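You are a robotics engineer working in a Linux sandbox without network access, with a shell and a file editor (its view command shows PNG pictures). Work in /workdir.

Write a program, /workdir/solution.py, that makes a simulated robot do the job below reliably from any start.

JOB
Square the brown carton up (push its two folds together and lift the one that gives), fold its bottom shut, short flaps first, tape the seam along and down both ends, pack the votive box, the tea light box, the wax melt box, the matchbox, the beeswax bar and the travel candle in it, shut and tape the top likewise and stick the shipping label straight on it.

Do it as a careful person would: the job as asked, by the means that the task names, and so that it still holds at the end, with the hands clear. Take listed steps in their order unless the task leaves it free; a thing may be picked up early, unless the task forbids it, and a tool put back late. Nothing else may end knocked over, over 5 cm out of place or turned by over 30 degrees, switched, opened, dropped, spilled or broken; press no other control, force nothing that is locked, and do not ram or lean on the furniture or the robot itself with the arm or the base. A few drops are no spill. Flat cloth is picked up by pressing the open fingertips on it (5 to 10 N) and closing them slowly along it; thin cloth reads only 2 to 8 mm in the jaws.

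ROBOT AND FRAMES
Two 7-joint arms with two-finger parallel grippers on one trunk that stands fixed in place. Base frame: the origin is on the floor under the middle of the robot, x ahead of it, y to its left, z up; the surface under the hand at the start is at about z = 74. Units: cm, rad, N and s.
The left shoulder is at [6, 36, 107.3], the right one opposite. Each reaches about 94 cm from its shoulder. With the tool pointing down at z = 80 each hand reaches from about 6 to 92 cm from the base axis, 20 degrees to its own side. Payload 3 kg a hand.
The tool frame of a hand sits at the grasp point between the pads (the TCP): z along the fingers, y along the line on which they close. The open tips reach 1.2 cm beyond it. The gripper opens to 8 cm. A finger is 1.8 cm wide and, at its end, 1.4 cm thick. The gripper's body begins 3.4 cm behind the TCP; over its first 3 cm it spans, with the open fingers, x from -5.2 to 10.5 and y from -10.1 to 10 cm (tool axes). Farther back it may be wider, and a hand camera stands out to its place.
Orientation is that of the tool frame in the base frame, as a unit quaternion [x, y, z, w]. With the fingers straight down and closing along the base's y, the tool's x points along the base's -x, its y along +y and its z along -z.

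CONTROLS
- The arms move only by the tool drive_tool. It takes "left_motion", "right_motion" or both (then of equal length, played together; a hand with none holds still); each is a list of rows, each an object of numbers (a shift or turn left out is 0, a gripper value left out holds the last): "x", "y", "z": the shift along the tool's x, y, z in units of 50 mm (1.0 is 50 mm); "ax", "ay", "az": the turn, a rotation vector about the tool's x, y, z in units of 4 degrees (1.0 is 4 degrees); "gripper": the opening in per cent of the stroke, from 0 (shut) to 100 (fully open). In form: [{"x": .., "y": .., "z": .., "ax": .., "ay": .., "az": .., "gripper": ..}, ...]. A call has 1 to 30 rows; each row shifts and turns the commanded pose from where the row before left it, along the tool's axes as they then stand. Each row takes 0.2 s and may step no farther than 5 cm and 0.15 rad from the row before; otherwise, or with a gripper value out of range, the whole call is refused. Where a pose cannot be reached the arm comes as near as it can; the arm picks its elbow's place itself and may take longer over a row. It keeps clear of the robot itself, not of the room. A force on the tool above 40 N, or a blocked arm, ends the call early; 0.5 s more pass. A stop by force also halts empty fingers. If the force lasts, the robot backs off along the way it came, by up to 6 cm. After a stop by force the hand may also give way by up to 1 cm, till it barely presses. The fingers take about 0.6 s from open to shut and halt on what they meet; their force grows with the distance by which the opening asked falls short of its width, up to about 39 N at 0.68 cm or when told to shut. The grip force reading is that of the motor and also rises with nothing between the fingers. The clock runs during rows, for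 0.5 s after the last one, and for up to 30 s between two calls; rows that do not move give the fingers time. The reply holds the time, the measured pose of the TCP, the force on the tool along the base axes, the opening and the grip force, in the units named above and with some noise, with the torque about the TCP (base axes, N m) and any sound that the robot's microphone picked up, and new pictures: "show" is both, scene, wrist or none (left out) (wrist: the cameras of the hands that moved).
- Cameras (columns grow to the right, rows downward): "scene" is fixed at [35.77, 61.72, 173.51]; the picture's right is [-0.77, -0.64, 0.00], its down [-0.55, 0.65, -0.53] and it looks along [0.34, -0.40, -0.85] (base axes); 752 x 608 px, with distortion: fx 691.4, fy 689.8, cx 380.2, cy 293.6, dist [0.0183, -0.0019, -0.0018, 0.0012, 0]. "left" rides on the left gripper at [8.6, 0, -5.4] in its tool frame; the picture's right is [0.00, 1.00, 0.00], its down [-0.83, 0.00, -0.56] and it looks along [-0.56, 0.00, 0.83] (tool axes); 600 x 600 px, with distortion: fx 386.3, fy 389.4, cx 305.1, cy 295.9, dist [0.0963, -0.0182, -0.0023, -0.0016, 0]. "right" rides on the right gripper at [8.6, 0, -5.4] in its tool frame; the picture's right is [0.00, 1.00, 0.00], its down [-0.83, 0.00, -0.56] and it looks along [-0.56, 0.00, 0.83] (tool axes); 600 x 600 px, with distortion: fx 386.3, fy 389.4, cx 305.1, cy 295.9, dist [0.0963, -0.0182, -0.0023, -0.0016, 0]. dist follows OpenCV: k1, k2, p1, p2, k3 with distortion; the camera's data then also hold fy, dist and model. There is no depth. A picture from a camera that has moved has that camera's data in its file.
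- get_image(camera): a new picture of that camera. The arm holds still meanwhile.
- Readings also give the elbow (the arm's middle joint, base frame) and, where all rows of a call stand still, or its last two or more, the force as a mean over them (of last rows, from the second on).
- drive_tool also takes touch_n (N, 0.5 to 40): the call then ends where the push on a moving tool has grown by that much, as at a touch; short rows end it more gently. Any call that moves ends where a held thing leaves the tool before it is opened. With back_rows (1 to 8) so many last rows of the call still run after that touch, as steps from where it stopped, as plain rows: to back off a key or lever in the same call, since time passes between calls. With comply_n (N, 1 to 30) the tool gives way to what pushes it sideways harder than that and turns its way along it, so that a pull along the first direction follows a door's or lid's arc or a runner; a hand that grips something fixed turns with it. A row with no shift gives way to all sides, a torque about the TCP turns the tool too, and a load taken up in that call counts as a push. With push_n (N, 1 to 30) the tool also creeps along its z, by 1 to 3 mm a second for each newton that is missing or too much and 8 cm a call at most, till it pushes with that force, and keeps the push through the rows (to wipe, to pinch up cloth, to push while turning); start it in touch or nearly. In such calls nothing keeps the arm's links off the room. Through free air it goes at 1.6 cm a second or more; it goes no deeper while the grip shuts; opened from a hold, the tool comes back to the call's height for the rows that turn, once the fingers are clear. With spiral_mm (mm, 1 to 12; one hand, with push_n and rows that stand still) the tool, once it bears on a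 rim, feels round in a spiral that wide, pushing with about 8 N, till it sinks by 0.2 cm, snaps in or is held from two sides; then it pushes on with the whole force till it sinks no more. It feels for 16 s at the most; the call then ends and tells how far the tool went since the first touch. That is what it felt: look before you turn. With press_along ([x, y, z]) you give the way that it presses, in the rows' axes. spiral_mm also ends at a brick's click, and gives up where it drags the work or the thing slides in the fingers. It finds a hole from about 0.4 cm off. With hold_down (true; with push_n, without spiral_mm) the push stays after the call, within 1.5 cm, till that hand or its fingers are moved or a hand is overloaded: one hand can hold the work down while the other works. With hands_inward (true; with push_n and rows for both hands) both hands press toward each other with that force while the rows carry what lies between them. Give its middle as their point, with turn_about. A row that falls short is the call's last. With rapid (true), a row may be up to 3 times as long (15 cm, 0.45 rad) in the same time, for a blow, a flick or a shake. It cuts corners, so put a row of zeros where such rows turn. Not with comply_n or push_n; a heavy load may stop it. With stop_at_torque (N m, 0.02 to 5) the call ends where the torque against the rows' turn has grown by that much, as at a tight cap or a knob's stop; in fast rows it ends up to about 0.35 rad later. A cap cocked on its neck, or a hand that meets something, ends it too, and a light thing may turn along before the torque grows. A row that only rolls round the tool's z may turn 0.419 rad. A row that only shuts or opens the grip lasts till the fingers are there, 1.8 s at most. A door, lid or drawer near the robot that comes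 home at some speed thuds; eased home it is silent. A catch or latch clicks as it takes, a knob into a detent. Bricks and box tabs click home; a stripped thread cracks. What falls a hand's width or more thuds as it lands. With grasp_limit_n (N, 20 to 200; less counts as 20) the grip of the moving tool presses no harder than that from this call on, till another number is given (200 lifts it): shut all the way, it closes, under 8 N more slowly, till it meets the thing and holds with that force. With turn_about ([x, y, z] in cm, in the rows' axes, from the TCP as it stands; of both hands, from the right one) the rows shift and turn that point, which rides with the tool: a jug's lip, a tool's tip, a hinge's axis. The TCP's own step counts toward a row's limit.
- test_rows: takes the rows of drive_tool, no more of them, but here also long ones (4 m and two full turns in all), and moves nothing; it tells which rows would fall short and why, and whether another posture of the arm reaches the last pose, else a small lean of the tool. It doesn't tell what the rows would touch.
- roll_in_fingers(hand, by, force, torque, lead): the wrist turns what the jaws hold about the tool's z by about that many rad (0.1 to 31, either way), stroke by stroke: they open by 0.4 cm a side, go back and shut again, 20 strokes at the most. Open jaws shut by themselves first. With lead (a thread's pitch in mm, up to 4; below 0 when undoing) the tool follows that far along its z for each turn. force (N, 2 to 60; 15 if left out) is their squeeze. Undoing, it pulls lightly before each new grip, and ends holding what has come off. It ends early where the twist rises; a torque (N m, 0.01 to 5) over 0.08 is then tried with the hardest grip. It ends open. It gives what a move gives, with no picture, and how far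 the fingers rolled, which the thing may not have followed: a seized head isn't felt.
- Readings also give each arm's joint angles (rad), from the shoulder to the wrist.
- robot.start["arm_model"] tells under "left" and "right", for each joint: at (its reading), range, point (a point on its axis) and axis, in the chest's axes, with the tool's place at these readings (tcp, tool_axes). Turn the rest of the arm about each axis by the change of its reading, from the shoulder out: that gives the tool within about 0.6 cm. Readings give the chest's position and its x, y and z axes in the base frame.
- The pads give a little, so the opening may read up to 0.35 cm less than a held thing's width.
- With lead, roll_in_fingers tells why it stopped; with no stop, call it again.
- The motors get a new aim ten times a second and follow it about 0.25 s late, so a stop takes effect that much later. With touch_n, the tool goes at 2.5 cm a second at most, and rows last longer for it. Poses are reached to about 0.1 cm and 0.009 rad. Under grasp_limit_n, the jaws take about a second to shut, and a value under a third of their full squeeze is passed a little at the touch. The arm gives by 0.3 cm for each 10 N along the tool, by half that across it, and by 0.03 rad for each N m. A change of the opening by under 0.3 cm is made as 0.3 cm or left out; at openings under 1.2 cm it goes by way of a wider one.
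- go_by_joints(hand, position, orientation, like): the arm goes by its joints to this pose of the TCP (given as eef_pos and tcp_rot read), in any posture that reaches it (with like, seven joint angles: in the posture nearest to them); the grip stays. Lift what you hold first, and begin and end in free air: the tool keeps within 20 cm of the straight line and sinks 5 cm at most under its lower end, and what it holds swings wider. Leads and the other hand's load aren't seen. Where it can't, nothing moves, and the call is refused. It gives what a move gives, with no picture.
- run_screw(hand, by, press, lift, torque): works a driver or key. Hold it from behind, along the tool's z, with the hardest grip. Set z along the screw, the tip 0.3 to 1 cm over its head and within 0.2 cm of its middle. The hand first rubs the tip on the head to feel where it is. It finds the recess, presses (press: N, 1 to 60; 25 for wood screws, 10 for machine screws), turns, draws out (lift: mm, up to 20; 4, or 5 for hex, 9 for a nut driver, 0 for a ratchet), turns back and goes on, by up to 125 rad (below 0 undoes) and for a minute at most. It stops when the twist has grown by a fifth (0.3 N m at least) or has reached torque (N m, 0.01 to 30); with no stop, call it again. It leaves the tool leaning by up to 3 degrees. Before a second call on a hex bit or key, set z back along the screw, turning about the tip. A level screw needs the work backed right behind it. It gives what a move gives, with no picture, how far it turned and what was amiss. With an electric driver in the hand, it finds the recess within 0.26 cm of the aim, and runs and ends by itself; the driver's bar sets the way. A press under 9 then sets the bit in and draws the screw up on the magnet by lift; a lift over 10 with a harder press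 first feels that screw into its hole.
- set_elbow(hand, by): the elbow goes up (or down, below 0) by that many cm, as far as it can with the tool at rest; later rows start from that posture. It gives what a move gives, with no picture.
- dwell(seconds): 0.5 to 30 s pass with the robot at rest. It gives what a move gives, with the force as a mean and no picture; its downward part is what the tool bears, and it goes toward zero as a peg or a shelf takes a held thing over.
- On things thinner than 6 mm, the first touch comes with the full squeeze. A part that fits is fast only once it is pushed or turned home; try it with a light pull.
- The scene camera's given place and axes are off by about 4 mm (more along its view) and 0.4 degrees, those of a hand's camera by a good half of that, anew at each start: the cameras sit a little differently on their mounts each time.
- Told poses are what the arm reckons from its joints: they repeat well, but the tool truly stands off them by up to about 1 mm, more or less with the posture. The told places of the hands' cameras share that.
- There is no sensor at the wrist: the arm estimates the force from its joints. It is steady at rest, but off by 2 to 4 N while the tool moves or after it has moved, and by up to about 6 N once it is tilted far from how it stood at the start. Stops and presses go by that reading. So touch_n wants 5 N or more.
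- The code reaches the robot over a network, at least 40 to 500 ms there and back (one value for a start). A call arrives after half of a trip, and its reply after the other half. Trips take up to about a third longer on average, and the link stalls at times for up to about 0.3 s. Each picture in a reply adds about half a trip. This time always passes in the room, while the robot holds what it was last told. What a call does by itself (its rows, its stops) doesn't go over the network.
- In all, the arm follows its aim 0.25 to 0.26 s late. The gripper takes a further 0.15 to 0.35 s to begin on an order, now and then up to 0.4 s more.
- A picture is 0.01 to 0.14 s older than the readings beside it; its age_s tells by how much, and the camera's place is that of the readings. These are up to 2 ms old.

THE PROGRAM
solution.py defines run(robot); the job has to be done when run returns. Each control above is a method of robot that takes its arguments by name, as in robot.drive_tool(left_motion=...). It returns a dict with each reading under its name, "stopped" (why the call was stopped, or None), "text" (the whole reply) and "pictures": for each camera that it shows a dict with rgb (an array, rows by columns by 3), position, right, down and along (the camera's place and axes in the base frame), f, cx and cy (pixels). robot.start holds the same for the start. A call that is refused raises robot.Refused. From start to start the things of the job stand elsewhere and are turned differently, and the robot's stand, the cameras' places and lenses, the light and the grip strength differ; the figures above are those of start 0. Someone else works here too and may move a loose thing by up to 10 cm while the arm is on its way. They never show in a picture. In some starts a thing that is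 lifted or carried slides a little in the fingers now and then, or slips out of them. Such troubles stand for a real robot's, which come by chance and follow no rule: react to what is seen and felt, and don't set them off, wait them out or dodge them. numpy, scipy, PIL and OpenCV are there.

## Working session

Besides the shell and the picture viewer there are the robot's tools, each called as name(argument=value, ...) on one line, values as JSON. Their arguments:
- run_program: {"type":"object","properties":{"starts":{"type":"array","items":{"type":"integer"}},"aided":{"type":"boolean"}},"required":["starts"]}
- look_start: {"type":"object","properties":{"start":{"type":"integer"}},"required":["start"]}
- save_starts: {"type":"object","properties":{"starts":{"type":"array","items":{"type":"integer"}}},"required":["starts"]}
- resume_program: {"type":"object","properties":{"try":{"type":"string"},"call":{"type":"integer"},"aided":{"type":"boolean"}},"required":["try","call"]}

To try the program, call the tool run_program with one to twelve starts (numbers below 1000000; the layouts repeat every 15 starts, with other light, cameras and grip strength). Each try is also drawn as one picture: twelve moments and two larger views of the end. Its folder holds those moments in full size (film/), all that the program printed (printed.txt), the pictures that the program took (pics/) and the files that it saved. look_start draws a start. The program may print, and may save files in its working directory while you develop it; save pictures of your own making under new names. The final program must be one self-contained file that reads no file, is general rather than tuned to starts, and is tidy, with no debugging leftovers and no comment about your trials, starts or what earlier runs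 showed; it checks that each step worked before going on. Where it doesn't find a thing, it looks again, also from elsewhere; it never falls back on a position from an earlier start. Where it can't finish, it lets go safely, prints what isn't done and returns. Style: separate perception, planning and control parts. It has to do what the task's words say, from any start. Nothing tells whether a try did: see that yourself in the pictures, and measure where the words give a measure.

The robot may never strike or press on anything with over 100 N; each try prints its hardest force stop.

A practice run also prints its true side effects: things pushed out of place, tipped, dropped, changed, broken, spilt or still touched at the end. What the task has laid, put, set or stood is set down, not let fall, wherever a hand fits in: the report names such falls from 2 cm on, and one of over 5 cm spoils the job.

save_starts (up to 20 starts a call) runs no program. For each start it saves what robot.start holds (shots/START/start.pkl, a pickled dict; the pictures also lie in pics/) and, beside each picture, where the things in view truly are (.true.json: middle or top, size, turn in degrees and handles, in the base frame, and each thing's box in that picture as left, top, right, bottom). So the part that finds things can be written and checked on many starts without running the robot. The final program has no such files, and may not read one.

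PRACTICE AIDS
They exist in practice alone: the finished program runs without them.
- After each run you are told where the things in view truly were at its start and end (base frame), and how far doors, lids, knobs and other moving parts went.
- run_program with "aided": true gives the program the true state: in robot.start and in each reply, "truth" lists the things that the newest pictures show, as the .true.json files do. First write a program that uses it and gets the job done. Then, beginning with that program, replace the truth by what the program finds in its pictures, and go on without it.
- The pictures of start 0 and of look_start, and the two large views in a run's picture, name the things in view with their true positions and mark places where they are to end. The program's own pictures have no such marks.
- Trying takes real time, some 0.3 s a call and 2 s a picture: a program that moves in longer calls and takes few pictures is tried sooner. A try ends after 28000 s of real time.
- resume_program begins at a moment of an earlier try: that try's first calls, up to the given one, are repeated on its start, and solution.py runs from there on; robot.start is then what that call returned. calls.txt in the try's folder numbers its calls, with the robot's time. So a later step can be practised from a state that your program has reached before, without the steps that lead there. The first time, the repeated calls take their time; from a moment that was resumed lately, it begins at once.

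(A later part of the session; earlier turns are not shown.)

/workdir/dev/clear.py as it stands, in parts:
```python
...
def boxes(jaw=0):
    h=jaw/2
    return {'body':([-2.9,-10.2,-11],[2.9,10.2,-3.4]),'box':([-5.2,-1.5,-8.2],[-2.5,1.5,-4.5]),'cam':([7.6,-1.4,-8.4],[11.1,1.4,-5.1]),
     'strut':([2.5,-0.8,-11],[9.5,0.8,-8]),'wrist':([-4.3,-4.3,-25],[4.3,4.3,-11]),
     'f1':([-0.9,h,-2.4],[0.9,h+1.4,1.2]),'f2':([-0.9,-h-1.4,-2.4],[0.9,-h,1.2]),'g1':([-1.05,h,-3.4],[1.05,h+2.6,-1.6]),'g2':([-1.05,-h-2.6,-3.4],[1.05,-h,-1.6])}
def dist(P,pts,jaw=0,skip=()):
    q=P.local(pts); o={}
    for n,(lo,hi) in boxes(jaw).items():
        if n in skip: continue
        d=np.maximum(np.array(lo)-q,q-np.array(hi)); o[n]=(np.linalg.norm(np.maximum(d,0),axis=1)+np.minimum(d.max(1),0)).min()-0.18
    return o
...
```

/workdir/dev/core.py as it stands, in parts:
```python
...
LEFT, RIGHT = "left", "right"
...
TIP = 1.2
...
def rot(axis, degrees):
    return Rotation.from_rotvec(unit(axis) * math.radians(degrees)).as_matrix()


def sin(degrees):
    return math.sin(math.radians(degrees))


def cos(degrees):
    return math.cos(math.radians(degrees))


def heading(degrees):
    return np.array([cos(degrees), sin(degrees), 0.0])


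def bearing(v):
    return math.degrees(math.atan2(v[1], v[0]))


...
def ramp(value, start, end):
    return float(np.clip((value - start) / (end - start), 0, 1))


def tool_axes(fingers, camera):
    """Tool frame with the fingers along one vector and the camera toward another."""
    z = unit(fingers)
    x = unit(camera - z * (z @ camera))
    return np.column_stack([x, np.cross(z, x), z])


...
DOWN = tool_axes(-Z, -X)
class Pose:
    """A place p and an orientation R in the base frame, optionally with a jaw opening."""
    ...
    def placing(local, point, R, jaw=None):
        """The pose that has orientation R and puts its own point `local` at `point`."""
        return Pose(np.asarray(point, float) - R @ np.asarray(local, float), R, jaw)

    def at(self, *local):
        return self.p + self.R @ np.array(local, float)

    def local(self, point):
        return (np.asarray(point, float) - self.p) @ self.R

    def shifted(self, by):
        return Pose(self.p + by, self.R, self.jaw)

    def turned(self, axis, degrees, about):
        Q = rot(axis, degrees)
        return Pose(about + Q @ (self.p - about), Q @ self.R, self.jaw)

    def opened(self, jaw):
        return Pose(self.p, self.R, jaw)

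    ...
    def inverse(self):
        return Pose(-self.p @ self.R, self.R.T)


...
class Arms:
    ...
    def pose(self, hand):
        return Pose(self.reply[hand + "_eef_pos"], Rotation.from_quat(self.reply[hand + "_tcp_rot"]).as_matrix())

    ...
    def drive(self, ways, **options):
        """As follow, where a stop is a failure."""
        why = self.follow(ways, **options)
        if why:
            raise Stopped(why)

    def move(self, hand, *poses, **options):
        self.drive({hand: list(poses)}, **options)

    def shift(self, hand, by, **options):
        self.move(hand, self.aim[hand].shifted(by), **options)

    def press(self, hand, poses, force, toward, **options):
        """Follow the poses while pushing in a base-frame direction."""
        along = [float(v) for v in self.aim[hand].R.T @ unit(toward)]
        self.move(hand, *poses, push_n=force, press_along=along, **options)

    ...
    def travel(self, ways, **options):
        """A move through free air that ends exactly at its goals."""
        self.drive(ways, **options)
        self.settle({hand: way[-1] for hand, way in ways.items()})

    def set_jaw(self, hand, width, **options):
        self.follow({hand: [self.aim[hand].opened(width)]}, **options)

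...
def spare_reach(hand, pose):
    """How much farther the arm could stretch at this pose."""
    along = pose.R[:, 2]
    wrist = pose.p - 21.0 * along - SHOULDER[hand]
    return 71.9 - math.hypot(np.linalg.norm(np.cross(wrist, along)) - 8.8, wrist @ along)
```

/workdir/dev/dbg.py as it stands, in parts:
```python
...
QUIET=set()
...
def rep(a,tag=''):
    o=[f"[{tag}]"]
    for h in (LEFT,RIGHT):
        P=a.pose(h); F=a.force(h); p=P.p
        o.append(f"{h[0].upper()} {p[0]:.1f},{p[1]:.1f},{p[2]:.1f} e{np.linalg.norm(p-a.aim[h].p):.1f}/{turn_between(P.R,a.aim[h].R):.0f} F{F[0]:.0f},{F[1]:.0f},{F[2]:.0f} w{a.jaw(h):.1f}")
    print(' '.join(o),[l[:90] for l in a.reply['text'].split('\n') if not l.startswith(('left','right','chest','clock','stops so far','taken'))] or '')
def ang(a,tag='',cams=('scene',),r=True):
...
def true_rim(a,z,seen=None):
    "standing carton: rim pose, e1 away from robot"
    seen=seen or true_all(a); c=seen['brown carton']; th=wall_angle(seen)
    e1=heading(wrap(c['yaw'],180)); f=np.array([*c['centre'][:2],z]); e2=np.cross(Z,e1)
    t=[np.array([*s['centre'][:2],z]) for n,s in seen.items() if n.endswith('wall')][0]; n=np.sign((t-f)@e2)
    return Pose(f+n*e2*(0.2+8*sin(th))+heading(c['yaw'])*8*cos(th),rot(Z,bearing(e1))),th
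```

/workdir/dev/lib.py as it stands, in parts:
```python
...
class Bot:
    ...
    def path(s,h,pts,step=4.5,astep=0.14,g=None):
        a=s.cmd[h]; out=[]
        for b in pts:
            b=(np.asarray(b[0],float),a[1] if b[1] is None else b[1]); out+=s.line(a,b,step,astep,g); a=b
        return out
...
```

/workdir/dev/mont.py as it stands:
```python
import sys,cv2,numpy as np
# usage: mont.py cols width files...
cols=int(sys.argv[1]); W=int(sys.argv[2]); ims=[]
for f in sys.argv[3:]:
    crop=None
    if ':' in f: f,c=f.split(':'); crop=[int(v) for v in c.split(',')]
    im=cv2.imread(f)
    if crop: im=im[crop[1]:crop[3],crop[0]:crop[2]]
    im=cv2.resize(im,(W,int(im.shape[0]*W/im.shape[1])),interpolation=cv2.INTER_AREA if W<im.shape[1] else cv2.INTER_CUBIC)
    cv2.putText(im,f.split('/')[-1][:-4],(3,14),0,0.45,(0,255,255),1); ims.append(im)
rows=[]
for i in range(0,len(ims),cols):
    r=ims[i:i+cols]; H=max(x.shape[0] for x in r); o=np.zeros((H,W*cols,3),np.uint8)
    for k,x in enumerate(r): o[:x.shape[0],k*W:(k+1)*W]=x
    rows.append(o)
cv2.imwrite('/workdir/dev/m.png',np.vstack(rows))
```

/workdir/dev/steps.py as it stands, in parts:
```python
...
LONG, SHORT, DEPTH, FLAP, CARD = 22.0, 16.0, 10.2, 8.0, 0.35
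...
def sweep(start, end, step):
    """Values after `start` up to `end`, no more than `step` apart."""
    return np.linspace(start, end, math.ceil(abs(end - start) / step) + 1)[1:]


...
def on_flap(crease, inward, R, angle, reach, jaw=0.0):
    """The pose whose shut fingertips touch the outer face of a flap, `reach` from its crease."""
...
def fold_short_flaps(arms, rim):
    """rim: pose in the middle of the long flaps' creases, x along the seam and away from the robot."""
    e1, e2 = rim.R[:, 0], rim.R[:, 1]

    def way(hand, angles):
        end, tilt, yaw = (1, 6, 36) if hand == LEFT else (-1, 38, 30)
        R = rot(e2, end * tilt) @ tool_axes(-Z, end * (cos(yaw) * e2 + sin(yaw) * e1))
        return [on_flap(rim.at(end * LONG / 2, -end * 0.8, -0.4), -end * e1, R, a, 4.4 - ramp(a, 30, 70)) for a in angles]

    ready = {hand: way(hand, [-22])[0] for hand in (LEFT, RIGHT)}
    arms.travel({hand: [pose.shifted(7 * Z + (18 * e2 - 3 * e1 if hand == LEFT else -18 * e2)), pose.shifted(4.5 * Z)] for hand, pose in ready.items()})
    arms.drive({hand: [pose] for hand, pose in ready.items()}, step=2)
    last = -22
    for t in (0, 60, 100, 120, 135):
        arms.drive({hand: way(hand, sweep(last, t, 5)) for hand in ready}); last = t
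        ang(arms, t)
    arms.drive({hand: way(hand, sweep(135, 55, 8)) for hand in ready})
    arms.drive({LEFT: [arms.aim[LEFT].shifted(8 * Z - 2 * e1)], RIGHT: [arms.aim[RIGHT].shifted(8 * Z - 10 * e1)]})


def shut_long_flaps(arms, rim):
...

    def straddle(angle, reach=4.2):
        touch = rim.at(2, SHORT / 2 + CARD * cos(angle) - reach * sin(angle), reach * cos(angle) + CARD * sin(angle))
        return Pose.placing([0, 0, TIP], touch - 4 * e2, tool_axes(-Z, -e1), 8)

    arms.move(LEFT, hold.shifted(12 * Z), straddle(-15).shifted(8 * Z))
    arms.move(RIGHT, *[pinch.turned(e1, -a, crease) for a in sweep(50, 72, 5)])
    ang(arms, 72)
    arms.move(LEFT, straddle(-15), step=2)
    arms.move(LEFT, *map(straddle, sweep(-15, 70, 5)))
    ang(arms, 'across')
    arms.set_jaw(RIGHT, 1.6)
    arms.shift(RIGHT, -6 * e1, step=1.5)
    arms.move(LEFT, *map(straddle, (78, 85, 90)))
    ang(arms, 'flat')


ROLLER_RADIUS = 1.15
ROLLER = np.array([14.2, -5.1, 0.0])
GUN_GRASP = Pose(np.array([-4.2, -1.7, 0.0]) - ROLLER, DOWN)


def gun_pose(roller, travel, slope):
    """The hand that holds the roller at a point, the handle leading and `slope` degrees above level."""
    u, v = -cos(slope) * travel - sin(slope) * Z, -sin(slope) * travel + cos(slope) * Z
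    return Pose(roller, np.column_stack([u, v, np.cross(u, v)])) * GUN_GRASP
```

resume_program(try="035_start1", call=44, aided=true)

```text
start 1: the program ran to its end; ended at 113 s after 3 calls; force stops 0; side effects: none; picture: runs/037_start1/film.png
truly, at the start (base frame, cm): brown carton middle [73.0, 18.0, 74.2], turned -90.0 degrees; votive box middle [73.2, 57.1, 76.1], turned 25.0 degrees; brown carton inside top [68.5, 18.0, 82.3], turned -90.0 degrees; tea light box middle [73.5, 46.4, 75.7], turned -29.0 degrees; wax melt box middle [85.4, 47.4, 75.4], turned -173.0 degrees; matchbox middle [67.3, 34.0, 74.9], turned -155.0 degrees; beeswax bar middle [86.1, 36.8, 75.1], turned -153.0 degrees; travel candle middle [65.2, 56.2, 75.8], turned 12.0 degrees; shipping label middle [77.5, -34.0, 81.5], turned -90.0 degrees; red tape gun middle [73.9, -19.1, 76.9], turned 10.0 degrees; brown carton right bottom flap middle [64.3, -1.0, 74.5], turned to -0.0 degrees (shut 90.0, open 0.0); brown carton right wall middle [73.0, -1.0, 74.5], turned to 2.0 degrees (shut 90.0, open 0.0); brown carton back bottom flap middle [63.9, 2.0, 75.1], turned to 0.0 degrees (shut 90.0, open 0.0); brown carton back wall middle [73.0, 2.0, 75.1], turned to 178.0 degrees (shut 90.0, open 0.0); brown carton right top flap middle [81.7, -1.0, 74.5], turned to -0.0 degrees (shut 90.0, open 0.0); brown carton back top flap middle [82.1, 2.0, 75.1], turned to 0.0 degrees (shut 90.0, open 0.0)
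truly, at the end (base frame, cm): brown carton middle [64.5, 15.9, 87.1], turned 175.0 degrees; votive box middle [73.2, 57.1, 76.1], turned 25.0 degrees; tea light box middle [73.5, 46.4, 75.7], turned -29.0 degrees; wax melt box middle [85.4, 47.4, 75.4], turned -173.0 degrees; matchbox middle [67.3, 34.0, 74.9], turned -155.0 degrees; beeswax bar middle [86.1, 36.8, 75.1], turned -153.0 degrees; travel candle middle [65.2, 56.2, 75.8], turned 12.0 degrees; shipping label middle [77.5, -34.0, 81.5], turned -90.0 degrees; brown carton right bottom flap middle [51.5, 8.9, 95.9], turned to -0.0 degrees (shut 90.0, open 0.0); brown carton left bottom flap middle [73.7, 6.9, 95.9], turned to 0.0 degrees (shut 90.0, open 0.0); brown carton right wall middle [51.5, 8.9, 87.1], turned to 81.0 degrees (shut 90.0, open 0.0); brown carton left wall middle [73.7, 6.9, 87.1], turned to 81.0 degrees (shut 90.0, open 0.0); brown carton front bottom flap middle [64.5, 15.9, 96.3], turned to 0.3 degrees (shut 90.0, open 0.0); brown carton back bottom flap middle [60.7, 0.0, 96.3], turned to -0.1 degrees (shut 90.0, open 0.0); brown carton back wall middle [60.7, 0.0, 87.1], turned to 99.0 degrees (shut 90.0, open 0.0); brown carton right top flap middle [51.6, 8.9, 78.4], turned to 1.2 degrees (shut 90.0, open 0.0)
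truly, parts that move: brown carton right bottom flap turns from 90 (shut) to 0 (open) degrees: -0 at the start, -0 to -0 on the way, -0 at the end; brown carton right wall turns from 90 (shut) to 0 (open) degrees: 2 at the start, 2 to 81 on the way, 81 at the end; brown carton back bottom flap turns from 90 (shut) to 0 (open) degrees: 0 at the start, -0.1 to 0 on the way, -0.1 at the end; brown carton back wall turns from 90 (shut) to 0 (open) degrees: 178 at the start, 99 to 178 on the way, 99 at the end; brown carton right top flap turns from 90 (shut) to 0 (open) degrees: -0 at the start, -0 to 1.2 on the way, 1.2 at the end; brown carton back top flap turns from 90 (shut) to 0 (open) degrees: 0 at the start, 0 to 0 on the way, 0 at the end; brown carton left bottom flap turns from 90 (shut) to 0 (open) degrees: 0 at the start, 0 to 0 on the way, 0 at the end; brown carton front bottom flap turns from 90 (shut) to 0 (open) degrees: 0.3 at the start, 0.3 to 0.3 on the way, 0.3 at the end
[up] L 48.1,42.2,105.9 e0.0/0 F2,1,0 w0.0 R 60.6,-0.0,106.5 e0.0/0 F-0,-1,1 w4.0 
    C[64.5, 15.9, 87.1] y175 t90 lw=81 rw=81
[62.54719369  7.93839525 92.2       ] -5.0
FAILED left hand out of reach, approached as far as the arm can: row 23 (row 23: the arm is stretched; short by 1.1 cm and 0.0 rad) ['run:7', 'fold_short_flaps:128', 'travel:202']
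[fail] L 77.0,6.9,101.7 e0.0/0 F1,-0,0 w0.0 R 47.7,10.1,100.2 e0.0/0 F-1,-1,4 w0.0 
    C[64.5, 15.9, 87.1] y175 t90 lw=81 rw=81
```

```bash
cd /workdir; sed -i 's/return 71.9 - math.hypot/return 71.2 - math.hypot/' dev/core.py; python3 - <<'E'
s=open('dev/steps.py').read()
i=s.index("    def way(hand, angles):"); j=s.index("    last = -22")
s=s[:i]+'''    def touch(hand, angle):
        end, tilt, yaw = (1, 14 * ramp(angle, 20, 90) - 2, 35) if hand == LEFT else (-1, 38, 30)
        R = rot(e2, end * tilt) @ tool_axes(-Z, end * (cos(yaw) * e2 + sin(yaw) * e1))
        return on_flap(rim.at(end * LONG / 2, -end * 0.8, -0.4), -end * e1, R, angle, 5.6 - 2.2 * ramp(angle, 10, 70))

    def way(hand, angles):
        return [touch(hand, angle) for angle in angles]

    ready = {hand: touch(hand, -18) for hand in (LEFT, RIGHT)}
    arms.travel({hand: [pose.shifted(7 * Z + (18 * e2 - 3 * e1 if hand == LEFT else -18 * e2)), pose.shifted(4 * Z)] for hand, pose in ready.items()})
    arms.drive({hand: [pose] for hand, pose in ready.items()}, step=2)
'''+s[j:].replace("last = -22","last = -18")
open('dev/steps.py','w').write(s)
E
```

```text
(no output)
```

resume_program(try="035_start1", call=44, aided=true)

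```text
start 1: the program ran to its end; ended at 168 s after 35 calls; force stops 0; side effects: pc carton back bottom is still touched; pc carton front bottom is still touched; picture: runs/038_start1/film.png
truly, at the start (base frame, cm): brown carton middle [73.0, 18.0, 74.2], turned -90.0 degrees; votive box middle [73.2, 57.1, 76.1], turned 25.0 degrees; brown carton inside top [68.5, 18.0, 82.3], turned -90.0 degrees; tea light box middle [73.5, 46.4, 75.7], turned -29.0 degrees; wax melt box middle [85.4, 47.4, 75.4], turned -173.0 degrees; matchbox middle [67.3, 34.0, 74.9], turned -155.0 degrees; beeswax bar middle [86.1, 36.8, 75.1], turned -153.0 degrees; travel candle middle [65.2, 56.2, 75.8], turned 12.0 degrees; shipping label middle [77.5, -34.0, 81.5], turned -90.0 degrees; red tape gun middle [73.9, -19.1, 76.9], turned 10.0 degrees; brown carton right bottom flap middle [64.3, -1.0, 74.5], turned to -0.0 degrees (shut 90.0, open 0.0); brown carton right wall middle [73.0, -1.0, 74.5], turned to 2.0 degrees (shut 90.0, open 0.0); brown carton back bottom flap middle [63.9, 2.0, 75.1], turned to 0.0 degrees (shut 90.0, open 0.0); brown carton back wall middle [73.0, 2.0, 75.1], turned to 178.0 degrees (shut 90.0, open 0.0); brown carton right top flap middle [81.7, -1.0, 74.5], turned to -0.0 degrees (shut 90.0, open 0.0); brown carton back top flap middle [82.1, 2.0, 75.1], turned to 0.0 degrees (shut 90.0, open 0.0)
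truly, at the end (base frame, cm): brown carton middle [66.8, 15.1, 87.1], turned 171.0 degrees; votive box middle [73.2, 57.1, 76.1], turned 25.0 degrees; brown carton inside top [65.5, 7.1, 91.6], turned 171.0 degrees; tea light box middle [73.5, 46.4, 75.7], turned -29.0 degrees; wax melt box middle [85.4, 47.4, 75.4], turned -173.0 degrees; matchbox middle [67.3, 34.0, 74.9], turned -155.0 degrees; beeswax bar middle [86.1, 36.8, 75.1], turned -153.0 degrees; travel candle middle [65.2, 56.2, 75.8], turned 12.0 degrees; shipping label middle [77.5, -34.0, 81.5], turned -90.0 degrees; brown carton front bottom flap middle [66.2, 11.3, 93.3], turned to 74.9 degrees (shut 90.0, open 0.0); brown carton back bottom flap middle [64.7, 2.9, 93.0], turned to 78.3 degrees (shut 90.0, open 0.0); brown carton left bottom flap middle [72.5, 6.0, 91.9], turned to 89.0 degrees (shut 90.0, open 0.0); brown carton right wall middle [54.4, 8.7, 87.1], turned to 89.1 degrees (shut 90.0, open 0.0); brown carton right bottom flap middle [58.4, 8.1, 91.9], turned to 89.2 degrees (shut 90.0, open 0.0); brown carton back wall middle [64.1, -1.0, 87.1], turned to 90.8 degrees (shut 90.0, open 0.0); brown carton left wall middle [76.5, 5.4, 87.1], turned to 89.1 degrees (shut 90.0, open 0.0)
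truly, parts that move: brown carton right bottom flap turns from 90 (shut) to 0 (open) degrees: -0 at the start, -0 to 124 on the way, 89.2 at the end; brown carton right wall turns from 90 (shut) to 0 (open) degrees: 2 at the start, 2 to 89.2 on the way, 89.1 at the end; brown carton back bottom flap turns from 90 (shut) to 0 (open) degrees: 0 at the start, -1.5 to 78.3 on the way, 78.3 at the end; brown carton back wall turns from 90 (shut) to 0 (open) degrees: 178 at the start, 90.8 to 178 on the way, 90.8 at the end; brown carton right top flap turns from 90 (shut) to 0 (open) degrees: -0 at the start, -0 to 1.2 on the way, 1.2 at the end; brown carton back top flap turns from 90 (shut) to 0 (open) degrees: 0 at the start, 0 to 0 on the way, 0 at the end; brown carton left bottom flap turns from 90 (shut) to 0 (open) degrees: 0 at the start, 0 to 124.3 on the way, 89 at the end; brown carton front bottom flap turns from 90 (shut) to 0 (open) degrees: 0.3 at the start, -3.1 to 74.9 on the way, 74.9 at the end
[up] L 48.1,42.2,105.9 e0.0/0 F2,1,0 w0.0 R 60.6,-0.0,106.5 e0.0/0 F-0,-1,1 w4.0 
    C[64.5, 15.9, 87.1] y175 t90 lw=81 rw=81
[62.54719369  7.93839525 92.2       ] -5.0
[0] L 75.3,5.9,98.5 e0.2/0 F3,1,1 w0.0 R 49.3,9.9,97.4 e0.1/0 F-3,-1,3 w0.0 
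    C[64.2, 15.9, 87.1] y175 t90 lw=81 rw=81
[60] L 72.2,6.2,95.2 e0.3/1 F4,0,8 w0.0 R 55.1,9.4,96.2 e0.3/0 F-6,-1,4 w0.0 
    C[64.9, 15.9, 87.1] y175 t90 fbof=-3 lbof=61 lw=86 rbof=48 rw=86
[100] L 68.8,6.5,93.3 e0.2/1 F3,2,7 w0.0 R 55.5,9.5,94.0 e0.5/0 F-5,-0,11 w0.0 
    C[64.0, 16.1, 87.1] y175 t90 lbof=93 lw=88 rbof=88 rw=88
[120] L 69.0,6.5,92.2 e0.3/1 F0,2,5 w0.0 R 55.4,9.5,92.8 e0.5/0 F-2,-0,10 w0.0 
    C[64.0, 16.1, 87.1] y175 t90 lbof=110 lw=88 rbof=109 rw=88
[135] L 69.4,6.4,91.3 e0.2/1 F-3,2,7 w0.0 R 55.1,9.5,92.0 e0.4/1 F1,-0,9 w0.0 
    C[64.0, 16.1, 87.1] y175 t90 lbof=124 lw=88 rbof=124 rw=88
[short] L 70.2,6.4,103.2 e0.2/0 F1,1,-0 w0.0 R 45.4,10.2,104.3 e0.1/0 F-0,-1,3 w0.0 
    C[66.5, 15.9, 87.1] y175 t90 lbof=76 lw=87 rbof=66 rw=87
[65.39684427  7.77477834 92.2       ] -5.0
[pinched] L 65.7,11.4,93.2 e0.1/0 F-1,2,5 w8.0 R 54.4,0.5,98.2 e0.1/0 F-2,-0,2 w0.3 
    C[66.5, 15.9, 87.1] y175 t90 lbof=91 lw=88 rbof=91 rw=88
[50] L 65.7,11.4,93.2 e0.1/0 F1,3,5 w8.0 R 54.8,5.1,96.2 e0.1/1 F-1,-1,3 w0.3 
    C[66.5, 16.0, 87.1] y175 t90 babof=48 lbof=91 lw=88 rbof=91 rw=88
[72] L 67.8,13.0,105.3 e0.0/0 F-1,1,1 w8.0 R 54.9,6.2,94.2 e0.2/0 F-3,-1,5 w0.3 
    C[66.7, 15.9, 87.1] y175 t90 babof=71 lbof=88 rbof=89 rw=88
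[across] L 67.4,7.8,95.7 e0.5/1 F-3,2,11 w8.0 R 54.9,6.2,94.3 e0.2/1 F-2,-2,4 w0.3 
    C[66.8, 15.3, 87.1] y171 t90 babof=70 fbof=59 lbof=88 lw=89 rbof=89 rw=89
[flat] L 67.4,7.3,94.6 e0.9/1 F-1,2,17 w7.9 R 48.9,6.8,94.2 e0.1/0 F-2,0,4 w1.6 
    C[66.8, 15.1, 87.1] y171 t90 babof=78 fbof=75 lbof=89 lw=89 rbof=89 rw=89
```

```bash
cd /workdir; cat >> dev/clear.py <<'E'
def cloud(P,jaw=0):
    o=[]
    for n,(lo,hi) in boxes(jaw).items():
        g=np.meshgrid(*[np.linspace(a,b,max(2,int((b-a)/1.0)+1)) for a,b in zip(lo,hi)]); o.append(np.stack(g,-1).reshape(-1,3))
    return np.vstack(o)@P.R.T+P.p
def gap(A,ja,B,jb):
    d=dist(A,cloud(B,jb),ja); k=min(d,key=d.get); return f'{d[k]:.1f}{k}'
E
cat > dev/t.py <<'E'
from steps import *
from clear import *
def L(s,t): return Pose.placing([0.9,0,TIP],[s,0,0.2],rot(Y,-t)@tool_axes(-Z,-X),8)
def G(s,th): return gun_pose(np.array([s,0,1.35]),-X,th)
print('028',gap(L(-6,30),8,G(5.7,70),2.2))
for s0,t in ((-1,27),(-2,30),(-3,30),(0,25)):
  for th in (88,94,100):
    print(s0,t,th,[gap(L(s0,t),8,G(s,th),2.2) for s in (11,8,6,4,2)])
crease=np.array([0,-8,0]); pinch = Pose([-10.4,-8.17,6], tool_axes(X, Z)).turned(X,-72,crease)
for s0 in (2,0,-1,-2,-3):
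    print(s0,[gap(Pose.placing([0,0,TIP],[s0,0.3,1.7],rot(Y,t)@tool_axes(-Z,-X)),8,pinch,0.3) for t in (0,10,15,20,25)])
E
cd dev; python3 t.py; python3 -c "
import pickle;print(pickle.load(open('/workdir/shots/1/start.pkl','rb'))['arm_model']['left']['range'])"
```

```text
028 1.4wrist
-1 27 88 ['6.2wrist', '3.5wrist', '1.8wrist', '-0.0wrist', '-1.1wrist']
-1 27 94 ['7.9box', '5.3wrist', '3.5wrist', '1.8wrist', '-0.0wrist']
-1 27 100 ['9.4box', '7.1wrist', '5.3wrist', '3.5wrist', '1.7wrist']
-2 30 88 ['7.3box', '5.1wrist', '3.4wrist', '1.7wrist', '-0.1wrist']
-2 30 94 ['9.0box', '6.9wrist', '5.2wrist', '3.4wrist', '1.7wrist']
-2 30 100 ['10.6box', '8.4box', '6.9wrist', '5.1wrist', '3.4wrist']
-3 30 88 ['8.1box', '6.0wrist', '4.3wrist', '2.5wrist', '0.8wrist']
-3 30 94 ['9.7box', '7.6box', '6.0wrist', '4.3wrist', '2.6wrist']
-3 30 100 ['11.4box', '9.1box', '7.7wrist', '6.0wrist', '4.3wrist']
0 25 88 ['4.9wrist', '2.2wrist', '0.3wrist', '-1.1wrist', '-1.1wrist']
0 25 94 ['6.6wrist', '3.9wrist', '2.1wrist', '0.3wrist', '-1.1wrist']
0 25 100 ['8.4wrist', '5.7wrist', '3.9wrist', '2.1wrist', '0.2wrist']
2 ['4.1cam', '5.8cam', '6.6cam', '7.4cam', '8.3cam']
0 ['2.5cam', '3.8cam', '4.6cam', '5.5cam', '6.4cam']
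-1 ['1.5cam', '2.9cam', '3.7cam', '4.5cam', '5.4cam']
-2 ['0.6cam', '1.9cam', '2.7cam', '3.6cam', '4.4cam']
-3 ['0.1cam', '1.0cam', '1.8cam', '2.6cam', '3.5cam']
[[-2.86234, 2.86234], [-1.72788, 1.72788], [-2.86234, 2.86234], [0.10472, 3.03687], [-2.86234, 2.86234], [-0.57596, 3.12414], [-3.64774, 2.07694]]
```

```bash
cd /workdir
ls runs/002_start1 runs/003_start1 runs/004_start1 | head -60; python3 - <<'E'
import json,glob
for f in sorted(glob.glob('/workdir/shots/*/pics/000_right.true.json')):
    d=json.load(open(f)); 
    for t in d['things']:
        if 'gun' in t['name']: print(f.split('/')[3],t)
E
```

```text
runs/002_start1:
calls.txt
film
film.png
gun_b.png
gun_top.png
label.png
nose_a.png
nose_top.png
pics
printed.txt
sc.png
sheet.png
solution.py

runs/003_start1:
calls.txt
film
film.png
h0.png
h1.png
h2.png
nose1.png
nose2.png
nose3.png
pics
printed.txt
solution.py

runs/004_start1:
calls.txt
film
film.png
pics
printed.txt
solution.py
0 {'name': 'red tape gun', 'centre': [80.3, -19.6, 76.9], 'size': [30.7, 12.5, 5.8], 'yaw': -4.0, 'tilt': 0, 'foot_top_z': [74.0, 79.8], 'handles': [[70.9, -20.8, 76.9]], 'box': [97, 200, 224, 432]}
1 {'name': 'red tape gun', 'centre': [73.9, -19.1, 76.9], 'size': [30.7, 12.5, 5.8], 'yaw': 10.0, 'tilt': 0, 'foot_top_z': [74.0, 79.8], 'handles': [[65.0, -22.4, 76.9]], 'box': [97, 13, 293, 373]}
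10 {'name': 'red tape gun', 'centre': [73.9, -19.1, 76.9], 'size': [30.7, 12.5, 5.8], 'yaw': 10.0, 'tilt': 0, 'foot_top_z': [74.0, 79.8], 'handles': [[65.0, -22.4, 76.9]], 'box': [129, 110, 295, 405]}
11 {'name': 'red tape gun', 'centre': [73.9, -24.1, 76.9], 'size': [30.7, 12.5, 5.8], 'yaw': 10.0, 'tilt': 0, 'foot_top_z': [74.0, 79.8], 'handles': [[65.0, -27.4, 76.9]], 'box': [27, 211, 242, 500]}
2 {'name': 'red tape gun', 'centre': [74.2, -17.2, 76.9], 'size': [30.7, 12.5, 5.8], 'yaw': 14.0, 'tilt': 0, 'foot_top_z': [74.0, 79.8], 'handles': [[65.5, -21.1, 76.9]], 'box': [-5, 212, 215, 476]}
3 {'name': 'red tape gun', 'centre': [80.8, -26.3, 76.9], 'size': [30.7, 12.5, 5.8], 'yaw': 10.0, 'tilt': 0, 'foot_top_z': [74.0, 79.8], 'handles': [[71.9, -29.7, 76.9]], 'box': [122, 233, 263, 450]}
4 {'name': 'red tape gun', 'centre': [74.2, -29.4, 76.9], 'size': [30.7, 12.5, 5.8], 'yaw': -1.0, 'tilt': 0, 'foot_top_z': [74.0, 79.8], 'handles': [[64.9, -31.0, 76.9]], 'box': [-14, -18, 190, 369]}
5 {'name': 'red tape gun', 'centre': [73.9, -19.1, 76.9], 'size': [30.7, 12.5, 5.8], 'yaw': 10.0, 'tilt': 0, 'foot_top_z': [74.0, 79.8], 'handles': [[65.0, -22.4, 76.9]], 'box': [90, 290, 261, 523]}
6 {'name': 'red tape gun', 'centre': [72.1, -7.9, 76.9], 'size': [30.7, 12.5, 5.8], 'yaw': 12.0, 'tilt': 0, 'foot_top_z': [74.0, 79.8], 'handles': [[63.3, -11.5, 76.9]], 'box': [102, 254, 265, 484]}
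7 {'name': 'red tape gun', 'centre': [73.4, -29.6, 76.9], 'size': [30.7, 12.5, 5.8], 'yaw': 4.0, 'tilt': 0, 'foot_top_z': [74.0, 79.8], 'handles': [[64.2, -32.0, 76.9]], 'box': [68, 221, 224, 462]}
```

```bash
cd /workdir; python3 dev/mont.py 3 460 runs/002_start1/gun_top.png runs/002_start1/gun_b.png runs/002_start1/label.png runs/002_start1/sheet.png shots/3/pics/000_right.png shots/7/pics/000_right.png
```

```text
(no output)
```

View /workdir/dev/m.png

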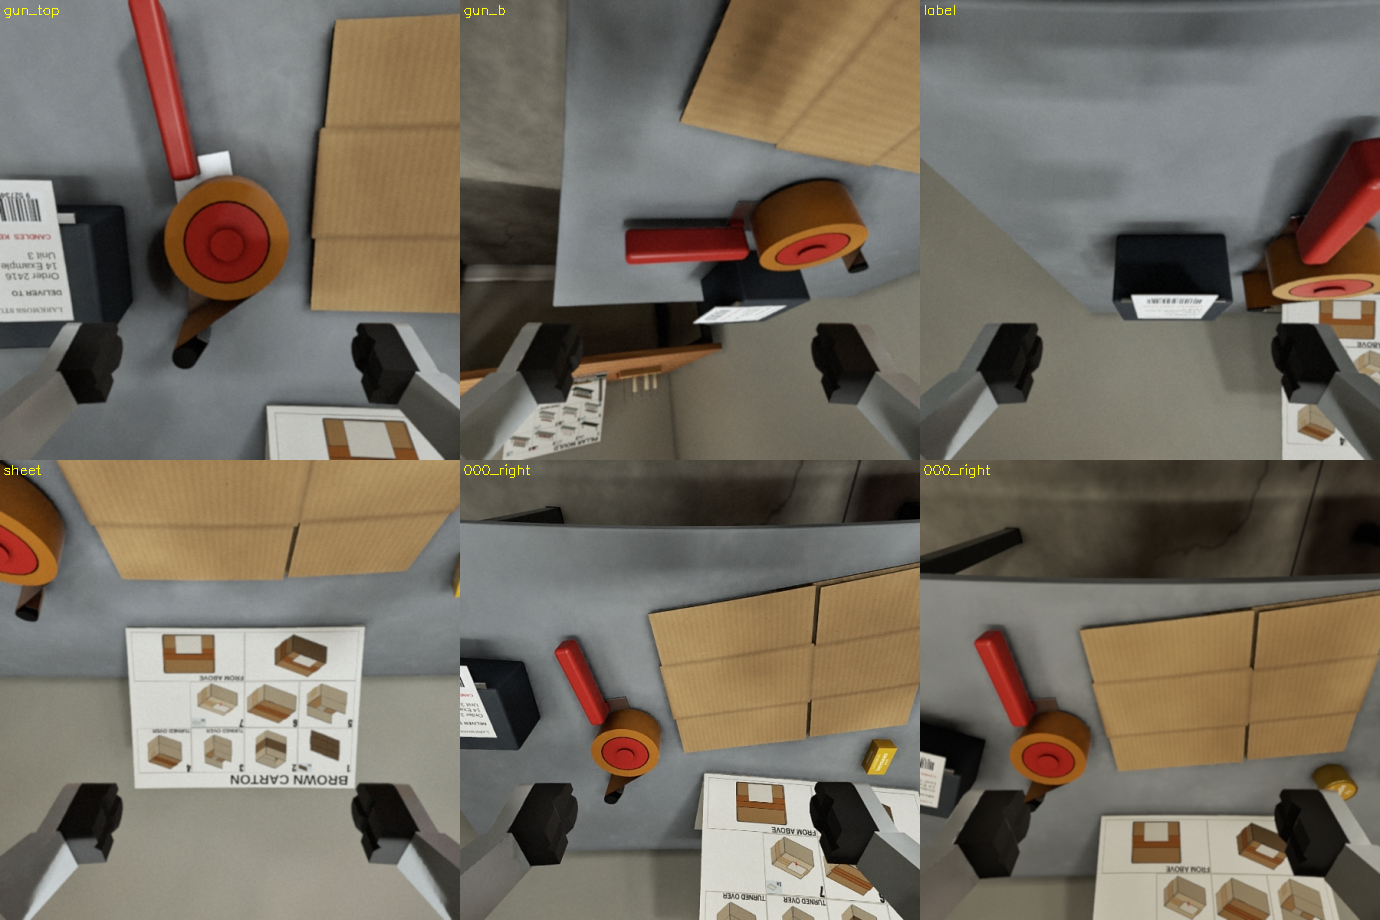

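```bash
cd /workdir; python3 - <<'E'
s=open('dev/steps.py').read()
i=s.index("    def straddle(angle")
s=s[:i]+'''    def straddle(angle, reach=4.2):
        touch = rim.at(-2, SHORT / 2 + CARD * cos(angle) - reach * sin(angle), reach * cos(angle) + CARD * sin(angle))
        return Pose.placing([0, 0, TIP], touch - 4 * e2, rot(e2, 18) @ tool_axes(-Z, -e1), 8)

    arms.move(LEFT, hold.shifted(12 * Z), straddle(-15).shifted(8 * Z))
    arms.move(RIGHT, *[pinch.turned(e1, -a, crease) for a in sweep(50, 73, 5)])
    arms.move(LEFT, straddle(-15), step=2)
    for a,b in ((-15,10),(10,20),(20,30),(30,72)):
        arms.move(LEFT, *map(straddle, sweep(a, b, 5)))
        ang(arms, b)
    arms.set_jaw(RIGHT, 1.6)
    arms.shift(RIGHT, -6 * e1, step=1.5)
    arms.move(LEFT, *map(straddle, (78, 85, 90)))
    arms.shift(RIGHT, -4 * e1 - 25 * e2 + 6 * Z)
    tips = arms.aim[LEFT].at(0, 0, TIP)
    arms.press(LEFT, [arms.aim[LEFT].turned(e2, -a, tips) for a in sweep(0, 47, 4)], 20, -Z)
    arms.press(LEFT, [arms.aim[LEFT]] * 6, 25, -Z, hold_down=True)
    ang(arms, 'held')


ROLLER_RADIUS = 1.15
ROLLER = np.array([14.2, -5.1, 0.0])
GUN_GRASP = Pose(np.array([-4.2, -1.7, 1.3]) - ROLLER, DOWN)


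def gun_pose(roller, travel, slope):
    """The hand that holds the roller at a point, the handle leading and `slope` degrees above level."""
    u, v = -cos(slope) * travel - sin(slope) * Z, -sin(slope) * travel + cos(slope) * Z
    return Pose(roller, np.column_stack([u, v, np.cross(u, v)])) * GUN_GRASP


def take_gun(arms, gun):
    grasp = Pose(gun.at(*ROLLER), gun.R) * GUN_GRASP
    arms.travel({RIGHT: [grasp.opened(6).shifted(14 * Z), grasp.shifted(4 * Z)]})
    arms.move(RIGHT, grasp, step=1.5)
    rep(arms, 'at gun')
    arms.set_jaw(RIGHT, 0)
    arms.move(RIGHT, grasp.shifted(3 * Z), step=1)
    arms.move(RIGHT, grasp.shifted(26 * Z), step=2.5)
    return grasp


def tape_seam(arms, top):
    e1, e2 = top.R[:, 0], top.R[:, 1]
    end, r, tail = LONG / 2 + CARD, ROLLER_RADIUS, 5.5

    def gun(along, height, slope):
        return gun_pose(top.at(along, 0, height), -e1, slope)

    def roller():
        return top.local((arms.pose(RIGHT) * GUN_GRASP.inverse()).p)

    def log(tag):
        print(np.round(roller(), 2), end=''); ang(arms, tag)

    ready = gun(end + r + 2.5, -tail, 87)
    arms.travel({RIGHT: [ready.shifted(-14 * e2 + 4 * Z), ready]}, step=2.5, turn=5)
    arms.move(RIGHT, gun(end + r + 0.6, -tail, 87), step=0.6)
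    arms.press(RIGHT, [arms.aim[RIGHT]] * 10, 8, -e1)
    log('wall')
    arms.press(RIGHT, [gun(roller()[0], -0.6, 88)], 8, -e1, step=0.4)
    log('edge')
    far = roller()[0] - r
    arms.move(RIGHT, *[gun(far + r * cos(a), (r - 0.15) * sin(a), 88) for a in (0, 22, 45, 68, 90)], gun(far - 0.6, r - 0.15, 88), step=0.4)
    arms.press(RIGHT, [arms.aim[RIGHT]] * 4, 12, -Z)
    log('top')
    arms.press(RIGHT, [gun(5, roller()[2], 95)], 12, -Z, step=0.4)
    log('run')
    side = Pose.placing([0.9, 0, TIP], top.at(0, 6.3, 0), rot(e1, -35) @ tool_axes(-Z, e2), 8)
    lifted = arms.aim[LEFT].shifted(4 * Z)
    arms.move(LEFT, lifted, step=0.7)
    arms.travel({LEFT: [lifted.shifted(14 * e2 + 2 * Z), side.shifted(10 * e2 + 6 * Z), side.shifted(3 * Z)]})
    arms.move(LEFT, side.shifted(0.2 * Z), step=0.7)
    arms.press(LEFT, [arms.aim[LEFT]] * 8, 22, -Z, hold_down=True)
    log('side')
    arms.press(RIGHT, [gun(-3, roller()[2], 60)], 12, -Z, step=0.6)
    log('mid')
    arms.press(RIGHT, [gun(-end + 1, roller()[2], 30)], 12, -Z, step=0.6)
    log('end')
    height, near = roller()[2] - r, far - 2 * end
    arms.move(RIGHT, *[gun(near - r * sin(a), height + r * cos(a), 30) for a in (0, 22, 45, 68, 90)], gun(near - r, height - 0.6, 30), step=0.4)
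    log('corner')
    arms.press(RIGHT, [arms.aim[RIGHT]] * 5 + [arms.aim[RIGHT].shifted(-6 * Z)], 8, e1, step=0.4)
    log('down')
    for slope in (40, 50, 60, 70):
        along, _, height = roller()
        arms.press(RIGHT, [gun(along, height, slope)], 8, e1, turn=2)
        log(slope)
    arms.shift(RIGHT, -4 * e1, step=0.8)
    log('away')
'''
s=s.replace("""    last = -18
    for t in (0, 60, 100, 120, 135):
        arms.drive({hand: way(hand, sweep(last, t, 5)) for hand in ready}); last = t
        ang(arms, t)
    arms.drive({hand: way(hand, sweep(135, 55, 8)) for hand in ready})
""","""    arms.drive({hand: way(hand, sweep(-18, 135, 5)) for hand in ready})
    last = 135
    for t in (100, 75, 50):
        arms.drive({hand: way(hand, sweep(last, t, 5)) for hand in ready}); last = t
        ang(arms, t)
""")
open('dev/steps.py','w').write(s)
E
cat > solution.py <<'E'
import sys
sys.path.insert(0,'/workdir/dev')
from steps import *
@guarded
def run(arms):
    rim,th=true_rim(arms,92.2)
    fold_short_flaps(arms,rim)
    s=ang(arms,'short'); rim,th=true_rim(arms,92.2,s)
    shut_long_flaps(arms,rim)
    top,th=true_rim(arms,92.4); print(top.p,bearing(top.R[:,0]))
    QUIET.add('bottom')
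    take_gun(arms,Pose([73.9,-19.1,76.9],rot(Z,10)))
    tape_seam(arms,top)
E
```

```text
(no output)
```

resume_program(try="035_start1", call=44, aided=true)

```text
start 1: the program ran to its end; ended at 185 s after 43 calls; force stops 0; side effects: pc carton back bottom is still touched; pc carton front bottom is still touched; picture: runs/039_start1/film.png
truly, at the start (base frame, cm): brown carton middle [73.0, 18.0, 74.2], turned -90.0 degrees; votive box middle [73.2, 57.1, 76.1], turned 25.0 degrees; brown carton inside top [68.5, 18.0, 82.3], turned -90.0 degrees; tea light box middle [73.5, 46.4, 75.7], turned -29.0 degrees; wax melt box middle [85.4, 47.4, 75.4], turned -173.0 degrees; matchbox middle [67.3, 34.0, 74.9], turned -155.0 degrees; beeswax bar middle [86.1, 36.8, 75.1], turned -153.0 degrees; travel candle middle [65.2, 56.2, 75.8], turned 12.0 degrees; shipping label middle [77.5, -34.0, 81.5], turned -90.0 degrees; red tape gun middle [73.9, -19.1, 76.9], turned 10.0 degrees; brown carton right bottom flap middle [64.3, -1.0, 74.5], turned to -0.0 degrees (shut 90.0, open 0.0); brown carton right wall middle [73.0, -1.0, 74.5], turned to 2.0 degrees (shut 90.0, open 0.0); brown carton back bottom flap middle [63.9, 2.0, 75.1], turned to 0.0 degrees (shut 90.0, open 0.0); brown carton back wall middle [73.0, 2.0, 75.1], turned to 178.0 degrees (shut 90.0, open 0.0); brown carton right top flap middle [81.7, -1.0, 74.5], turned to -0.0 degrees (shut 90.0, open 0.0); brown carton back top flap middle [82.1, 2.0, 75.1], turned to 0.0 degrees (shut 90.0, open 0.0)
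truly, at the end (base frame, cm): brown carton middle [67.4, 14.6, 87.1], turned 173.0 degrees; votive box middle [73.2, 57.1, 76.1], turned 25.0 degrees; brown carton inside top [66.4, 6.5, 91.6], turned 173.0 degrees; tea light box middle [73.5, 46.4, 75.7], turned -29.0 degrees; wax melt box middle [85.4, 47.4, 75.4], turned -173.0 degrees; matchbox middle [67.3, 34.0, 74.9], turned -155.0 degrees; beeswax bar middle [86.1, 36.8, 75.1], turned -153.0 degrees; travel candle middle [65.2, 56.2, 75.8], turned 12.0 degrees; shipping label middle [77.5, -34.0, 81.5], turned -90.0 degrees; brown carton right bottom flap middle [59.0, 7.3, 91.8], turned to 90.0 degrees (shut 90.0, open 0.0); brown carton front bottom flap middle [66.9, 10.6, 92.2], turned to 90.3 degrees (shut 90.0, open 0.0); brown carton back bottom flap middle [65.3, 2.5, 92.2], turned to 90.3 degrees (shut 90.0, open 0.0); brown carton left bottom flap middle [73.2, 5.7, 91.8], turned to 90.0 degrees (shut 90.0, open 0.0); brown carton right wall middle [55.0, 7.9, 87.1], turned to 88.0 degrees (shut 90.0, open 0.0); brown carton back wall middle [64.8, -1.6, 87.1], turned to 92.0 degrees (shut 90.0, open 0.0); brown carton left wall middle [77.2, 5.1, 87.1], turned to 88.0 degrees (shut 90.0, open 0.0)
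truly, parts that move: brown carton right bottom flap turns from 90 (shut) to 0 (open) degrees: -0 at the start, -0 to 125.2 on the way, 90 at the end; brown carton right wall turns from 90 (shut) to 0 (open) degrees: 2 at the start, 2 to 88.1 on the way, 88 at the end; brown carton back bottom flap turns from 90 (shut) to 0 (open) degrees: 0 at the start, -1.5 to 90.3 on the way, 90.3 at the end; brown carton back wall turns from 90 (shut) to 0 (open) degrees: 178 at the start, 91.9 to 178 on the way, 92 at the end; brown carton right top flap turns from 90 (shut) to 0 (open) degrees: -0 at the start, -0 to 1.2 on the way, 1.2 at the end; brown carton back top flap turns from 90 (shut) to 0 (open) degrees: 0 at the start, 0 to 0 on the way, 0 at the end; brown carton left bottom flap turns from 90 (shut) to 0 (open) degrees: 0 at the start, 0 to 123.6 on the way, 90 at the end; brown carton front bottom flap turns from 90 (shut) to 0 (open) degrees: 0.3 at the start, -1.5 to 90.3 on the way, 90.3 at the end
[100] L 68.7,6.6,93.0 e0.1/0 F0,1,-2 w0.0 R 55.7,9.3,93.6 e0.1/0 F-2,0,4 w0.0 
    C[64.2, 16.0, 87.1] y174 t90 lbof=97 lw=88 rbof=96 rw=88
[75] L 72.1,6.2,93.8 e0.2/0 F-1,-0,3 w0.0 R 55.5,9.4,95.0 e0.1/0 F-1,-1,2 w0.0 
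    C[66.9, 15.6, 87.1] y175 t90 lbof=84 lw=88 rbof=66 rw=88
[50] L 72.2,6.3,95.6 e0.2/0 F-2,-2,0 w0.0 R 52.6,9.6,94.7 e0.1/0 F-2,-1,3 w0.0 
    C[66.9, 15.6, 87.1] y175 t90 lbof=78 lw=87 rbof=66 rw=87
[short] L 70.2,6.5,103.7 e0.2/0 F0,1,3 w0.0 R 42.6,10.4,102.7 e0.1/0 F0,-2,3 w0.0 
    C[66.9, 15.6, 87.1] y175 t90 lbof=78 lw=87 rbof=66 rw=87
[pinched] L 66.1,11.1,93.2 e0.1/0 F-1,-2,6 w8.0 R 54.8,0.2,98.2 e0.1/0 F-2,-1,2 w0.3 
    C[66.9, 15.6, 87.1] y175 t90 lbof=91 lw=88 rbof=91 rw=88
[50] L 66.1,11.1,93.2 e0.1/0 F1,1,3 w8.0 R 55.2,4.8,96.2 e0.1/0 F-2,-2,4 w0.3 
    C[66.9, 15.6, 87.1] y175 t90 babof=49 lbof=91 lw=88 rbof=92 rw=88
[10] L 64.6,11.4,97.5 e0.2/0 F1,5,1 w8.0 R 55.3,5.8,94.1 e0.3/1 F-3,-3,3 w0.3 
    C[67.0, 15.3, 87.1] y174 t90 babof=72 fbof=5 lbof=88 rbof=89 rw=88
[20] L 64.6,10.8,97.4 e0.4/0 F-1,7,1 w8.0 R 55.3,5.7,94.1 e0.4/1 F-4,-5,3 w0.3 
    C[67.1, 15.0, 87.1] y173 t90 babof=72 fbof=9 lbof=88 rbof=89 rw=88
[30] L 64.6,10.3,97.4 e0.6/1 F0,13,5 w8.0 R 55.3,5.6,94.1 e0.4/1 F-5,-6,3 w0.3 
    C[67.1, 14.8, 87.1] y173 t90 babof=72 fbof=14 lbof=88 rbof=89 rw=88
[72] L 64.3,7.9,95.5 e0.6/1 F-0,6,14 w8.0 R 55.3,5.8,94.1 e0.3/1 F-2,-3,3 w0.3 
    C[67.1, 14.9, 87.1] y173 t90 babof=72 fbof=64 lbof=89 lw=88 rbof=89 rw=88
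[held] L 63.5,7.3,93.8 e0.0/0 F-0,0,24 w7.9 R 43.2,-18.0,100.1 e0.1/0 F-2,-0,3 w1.6 
    C[67.4, 14.6, 87.1] y173 t90 babof=90 fbof=90 lbof=90 lw=88 rbof=90 rw=88
[66.12415041  6.49998404 92.4       ] -7.0
FAILED right hand out of reach, approached as far as the arm can: row 5 (row 5: joint 5 at its end (1 is at the shoulder); short by 1.2 cm and 0.105 rad) ['run:12', 'take_gun:188', 'travel:202']
[fail] L 63.5,7.2,93.8 e0.0/0 F-0,1,25 w7.9 R 49.1,-18.8,98.4 e0.0/0 F-2,0,3 w6.0 
    C[67.4, 14.6, 87.1] y173 t90 lw=88 rw=88
```

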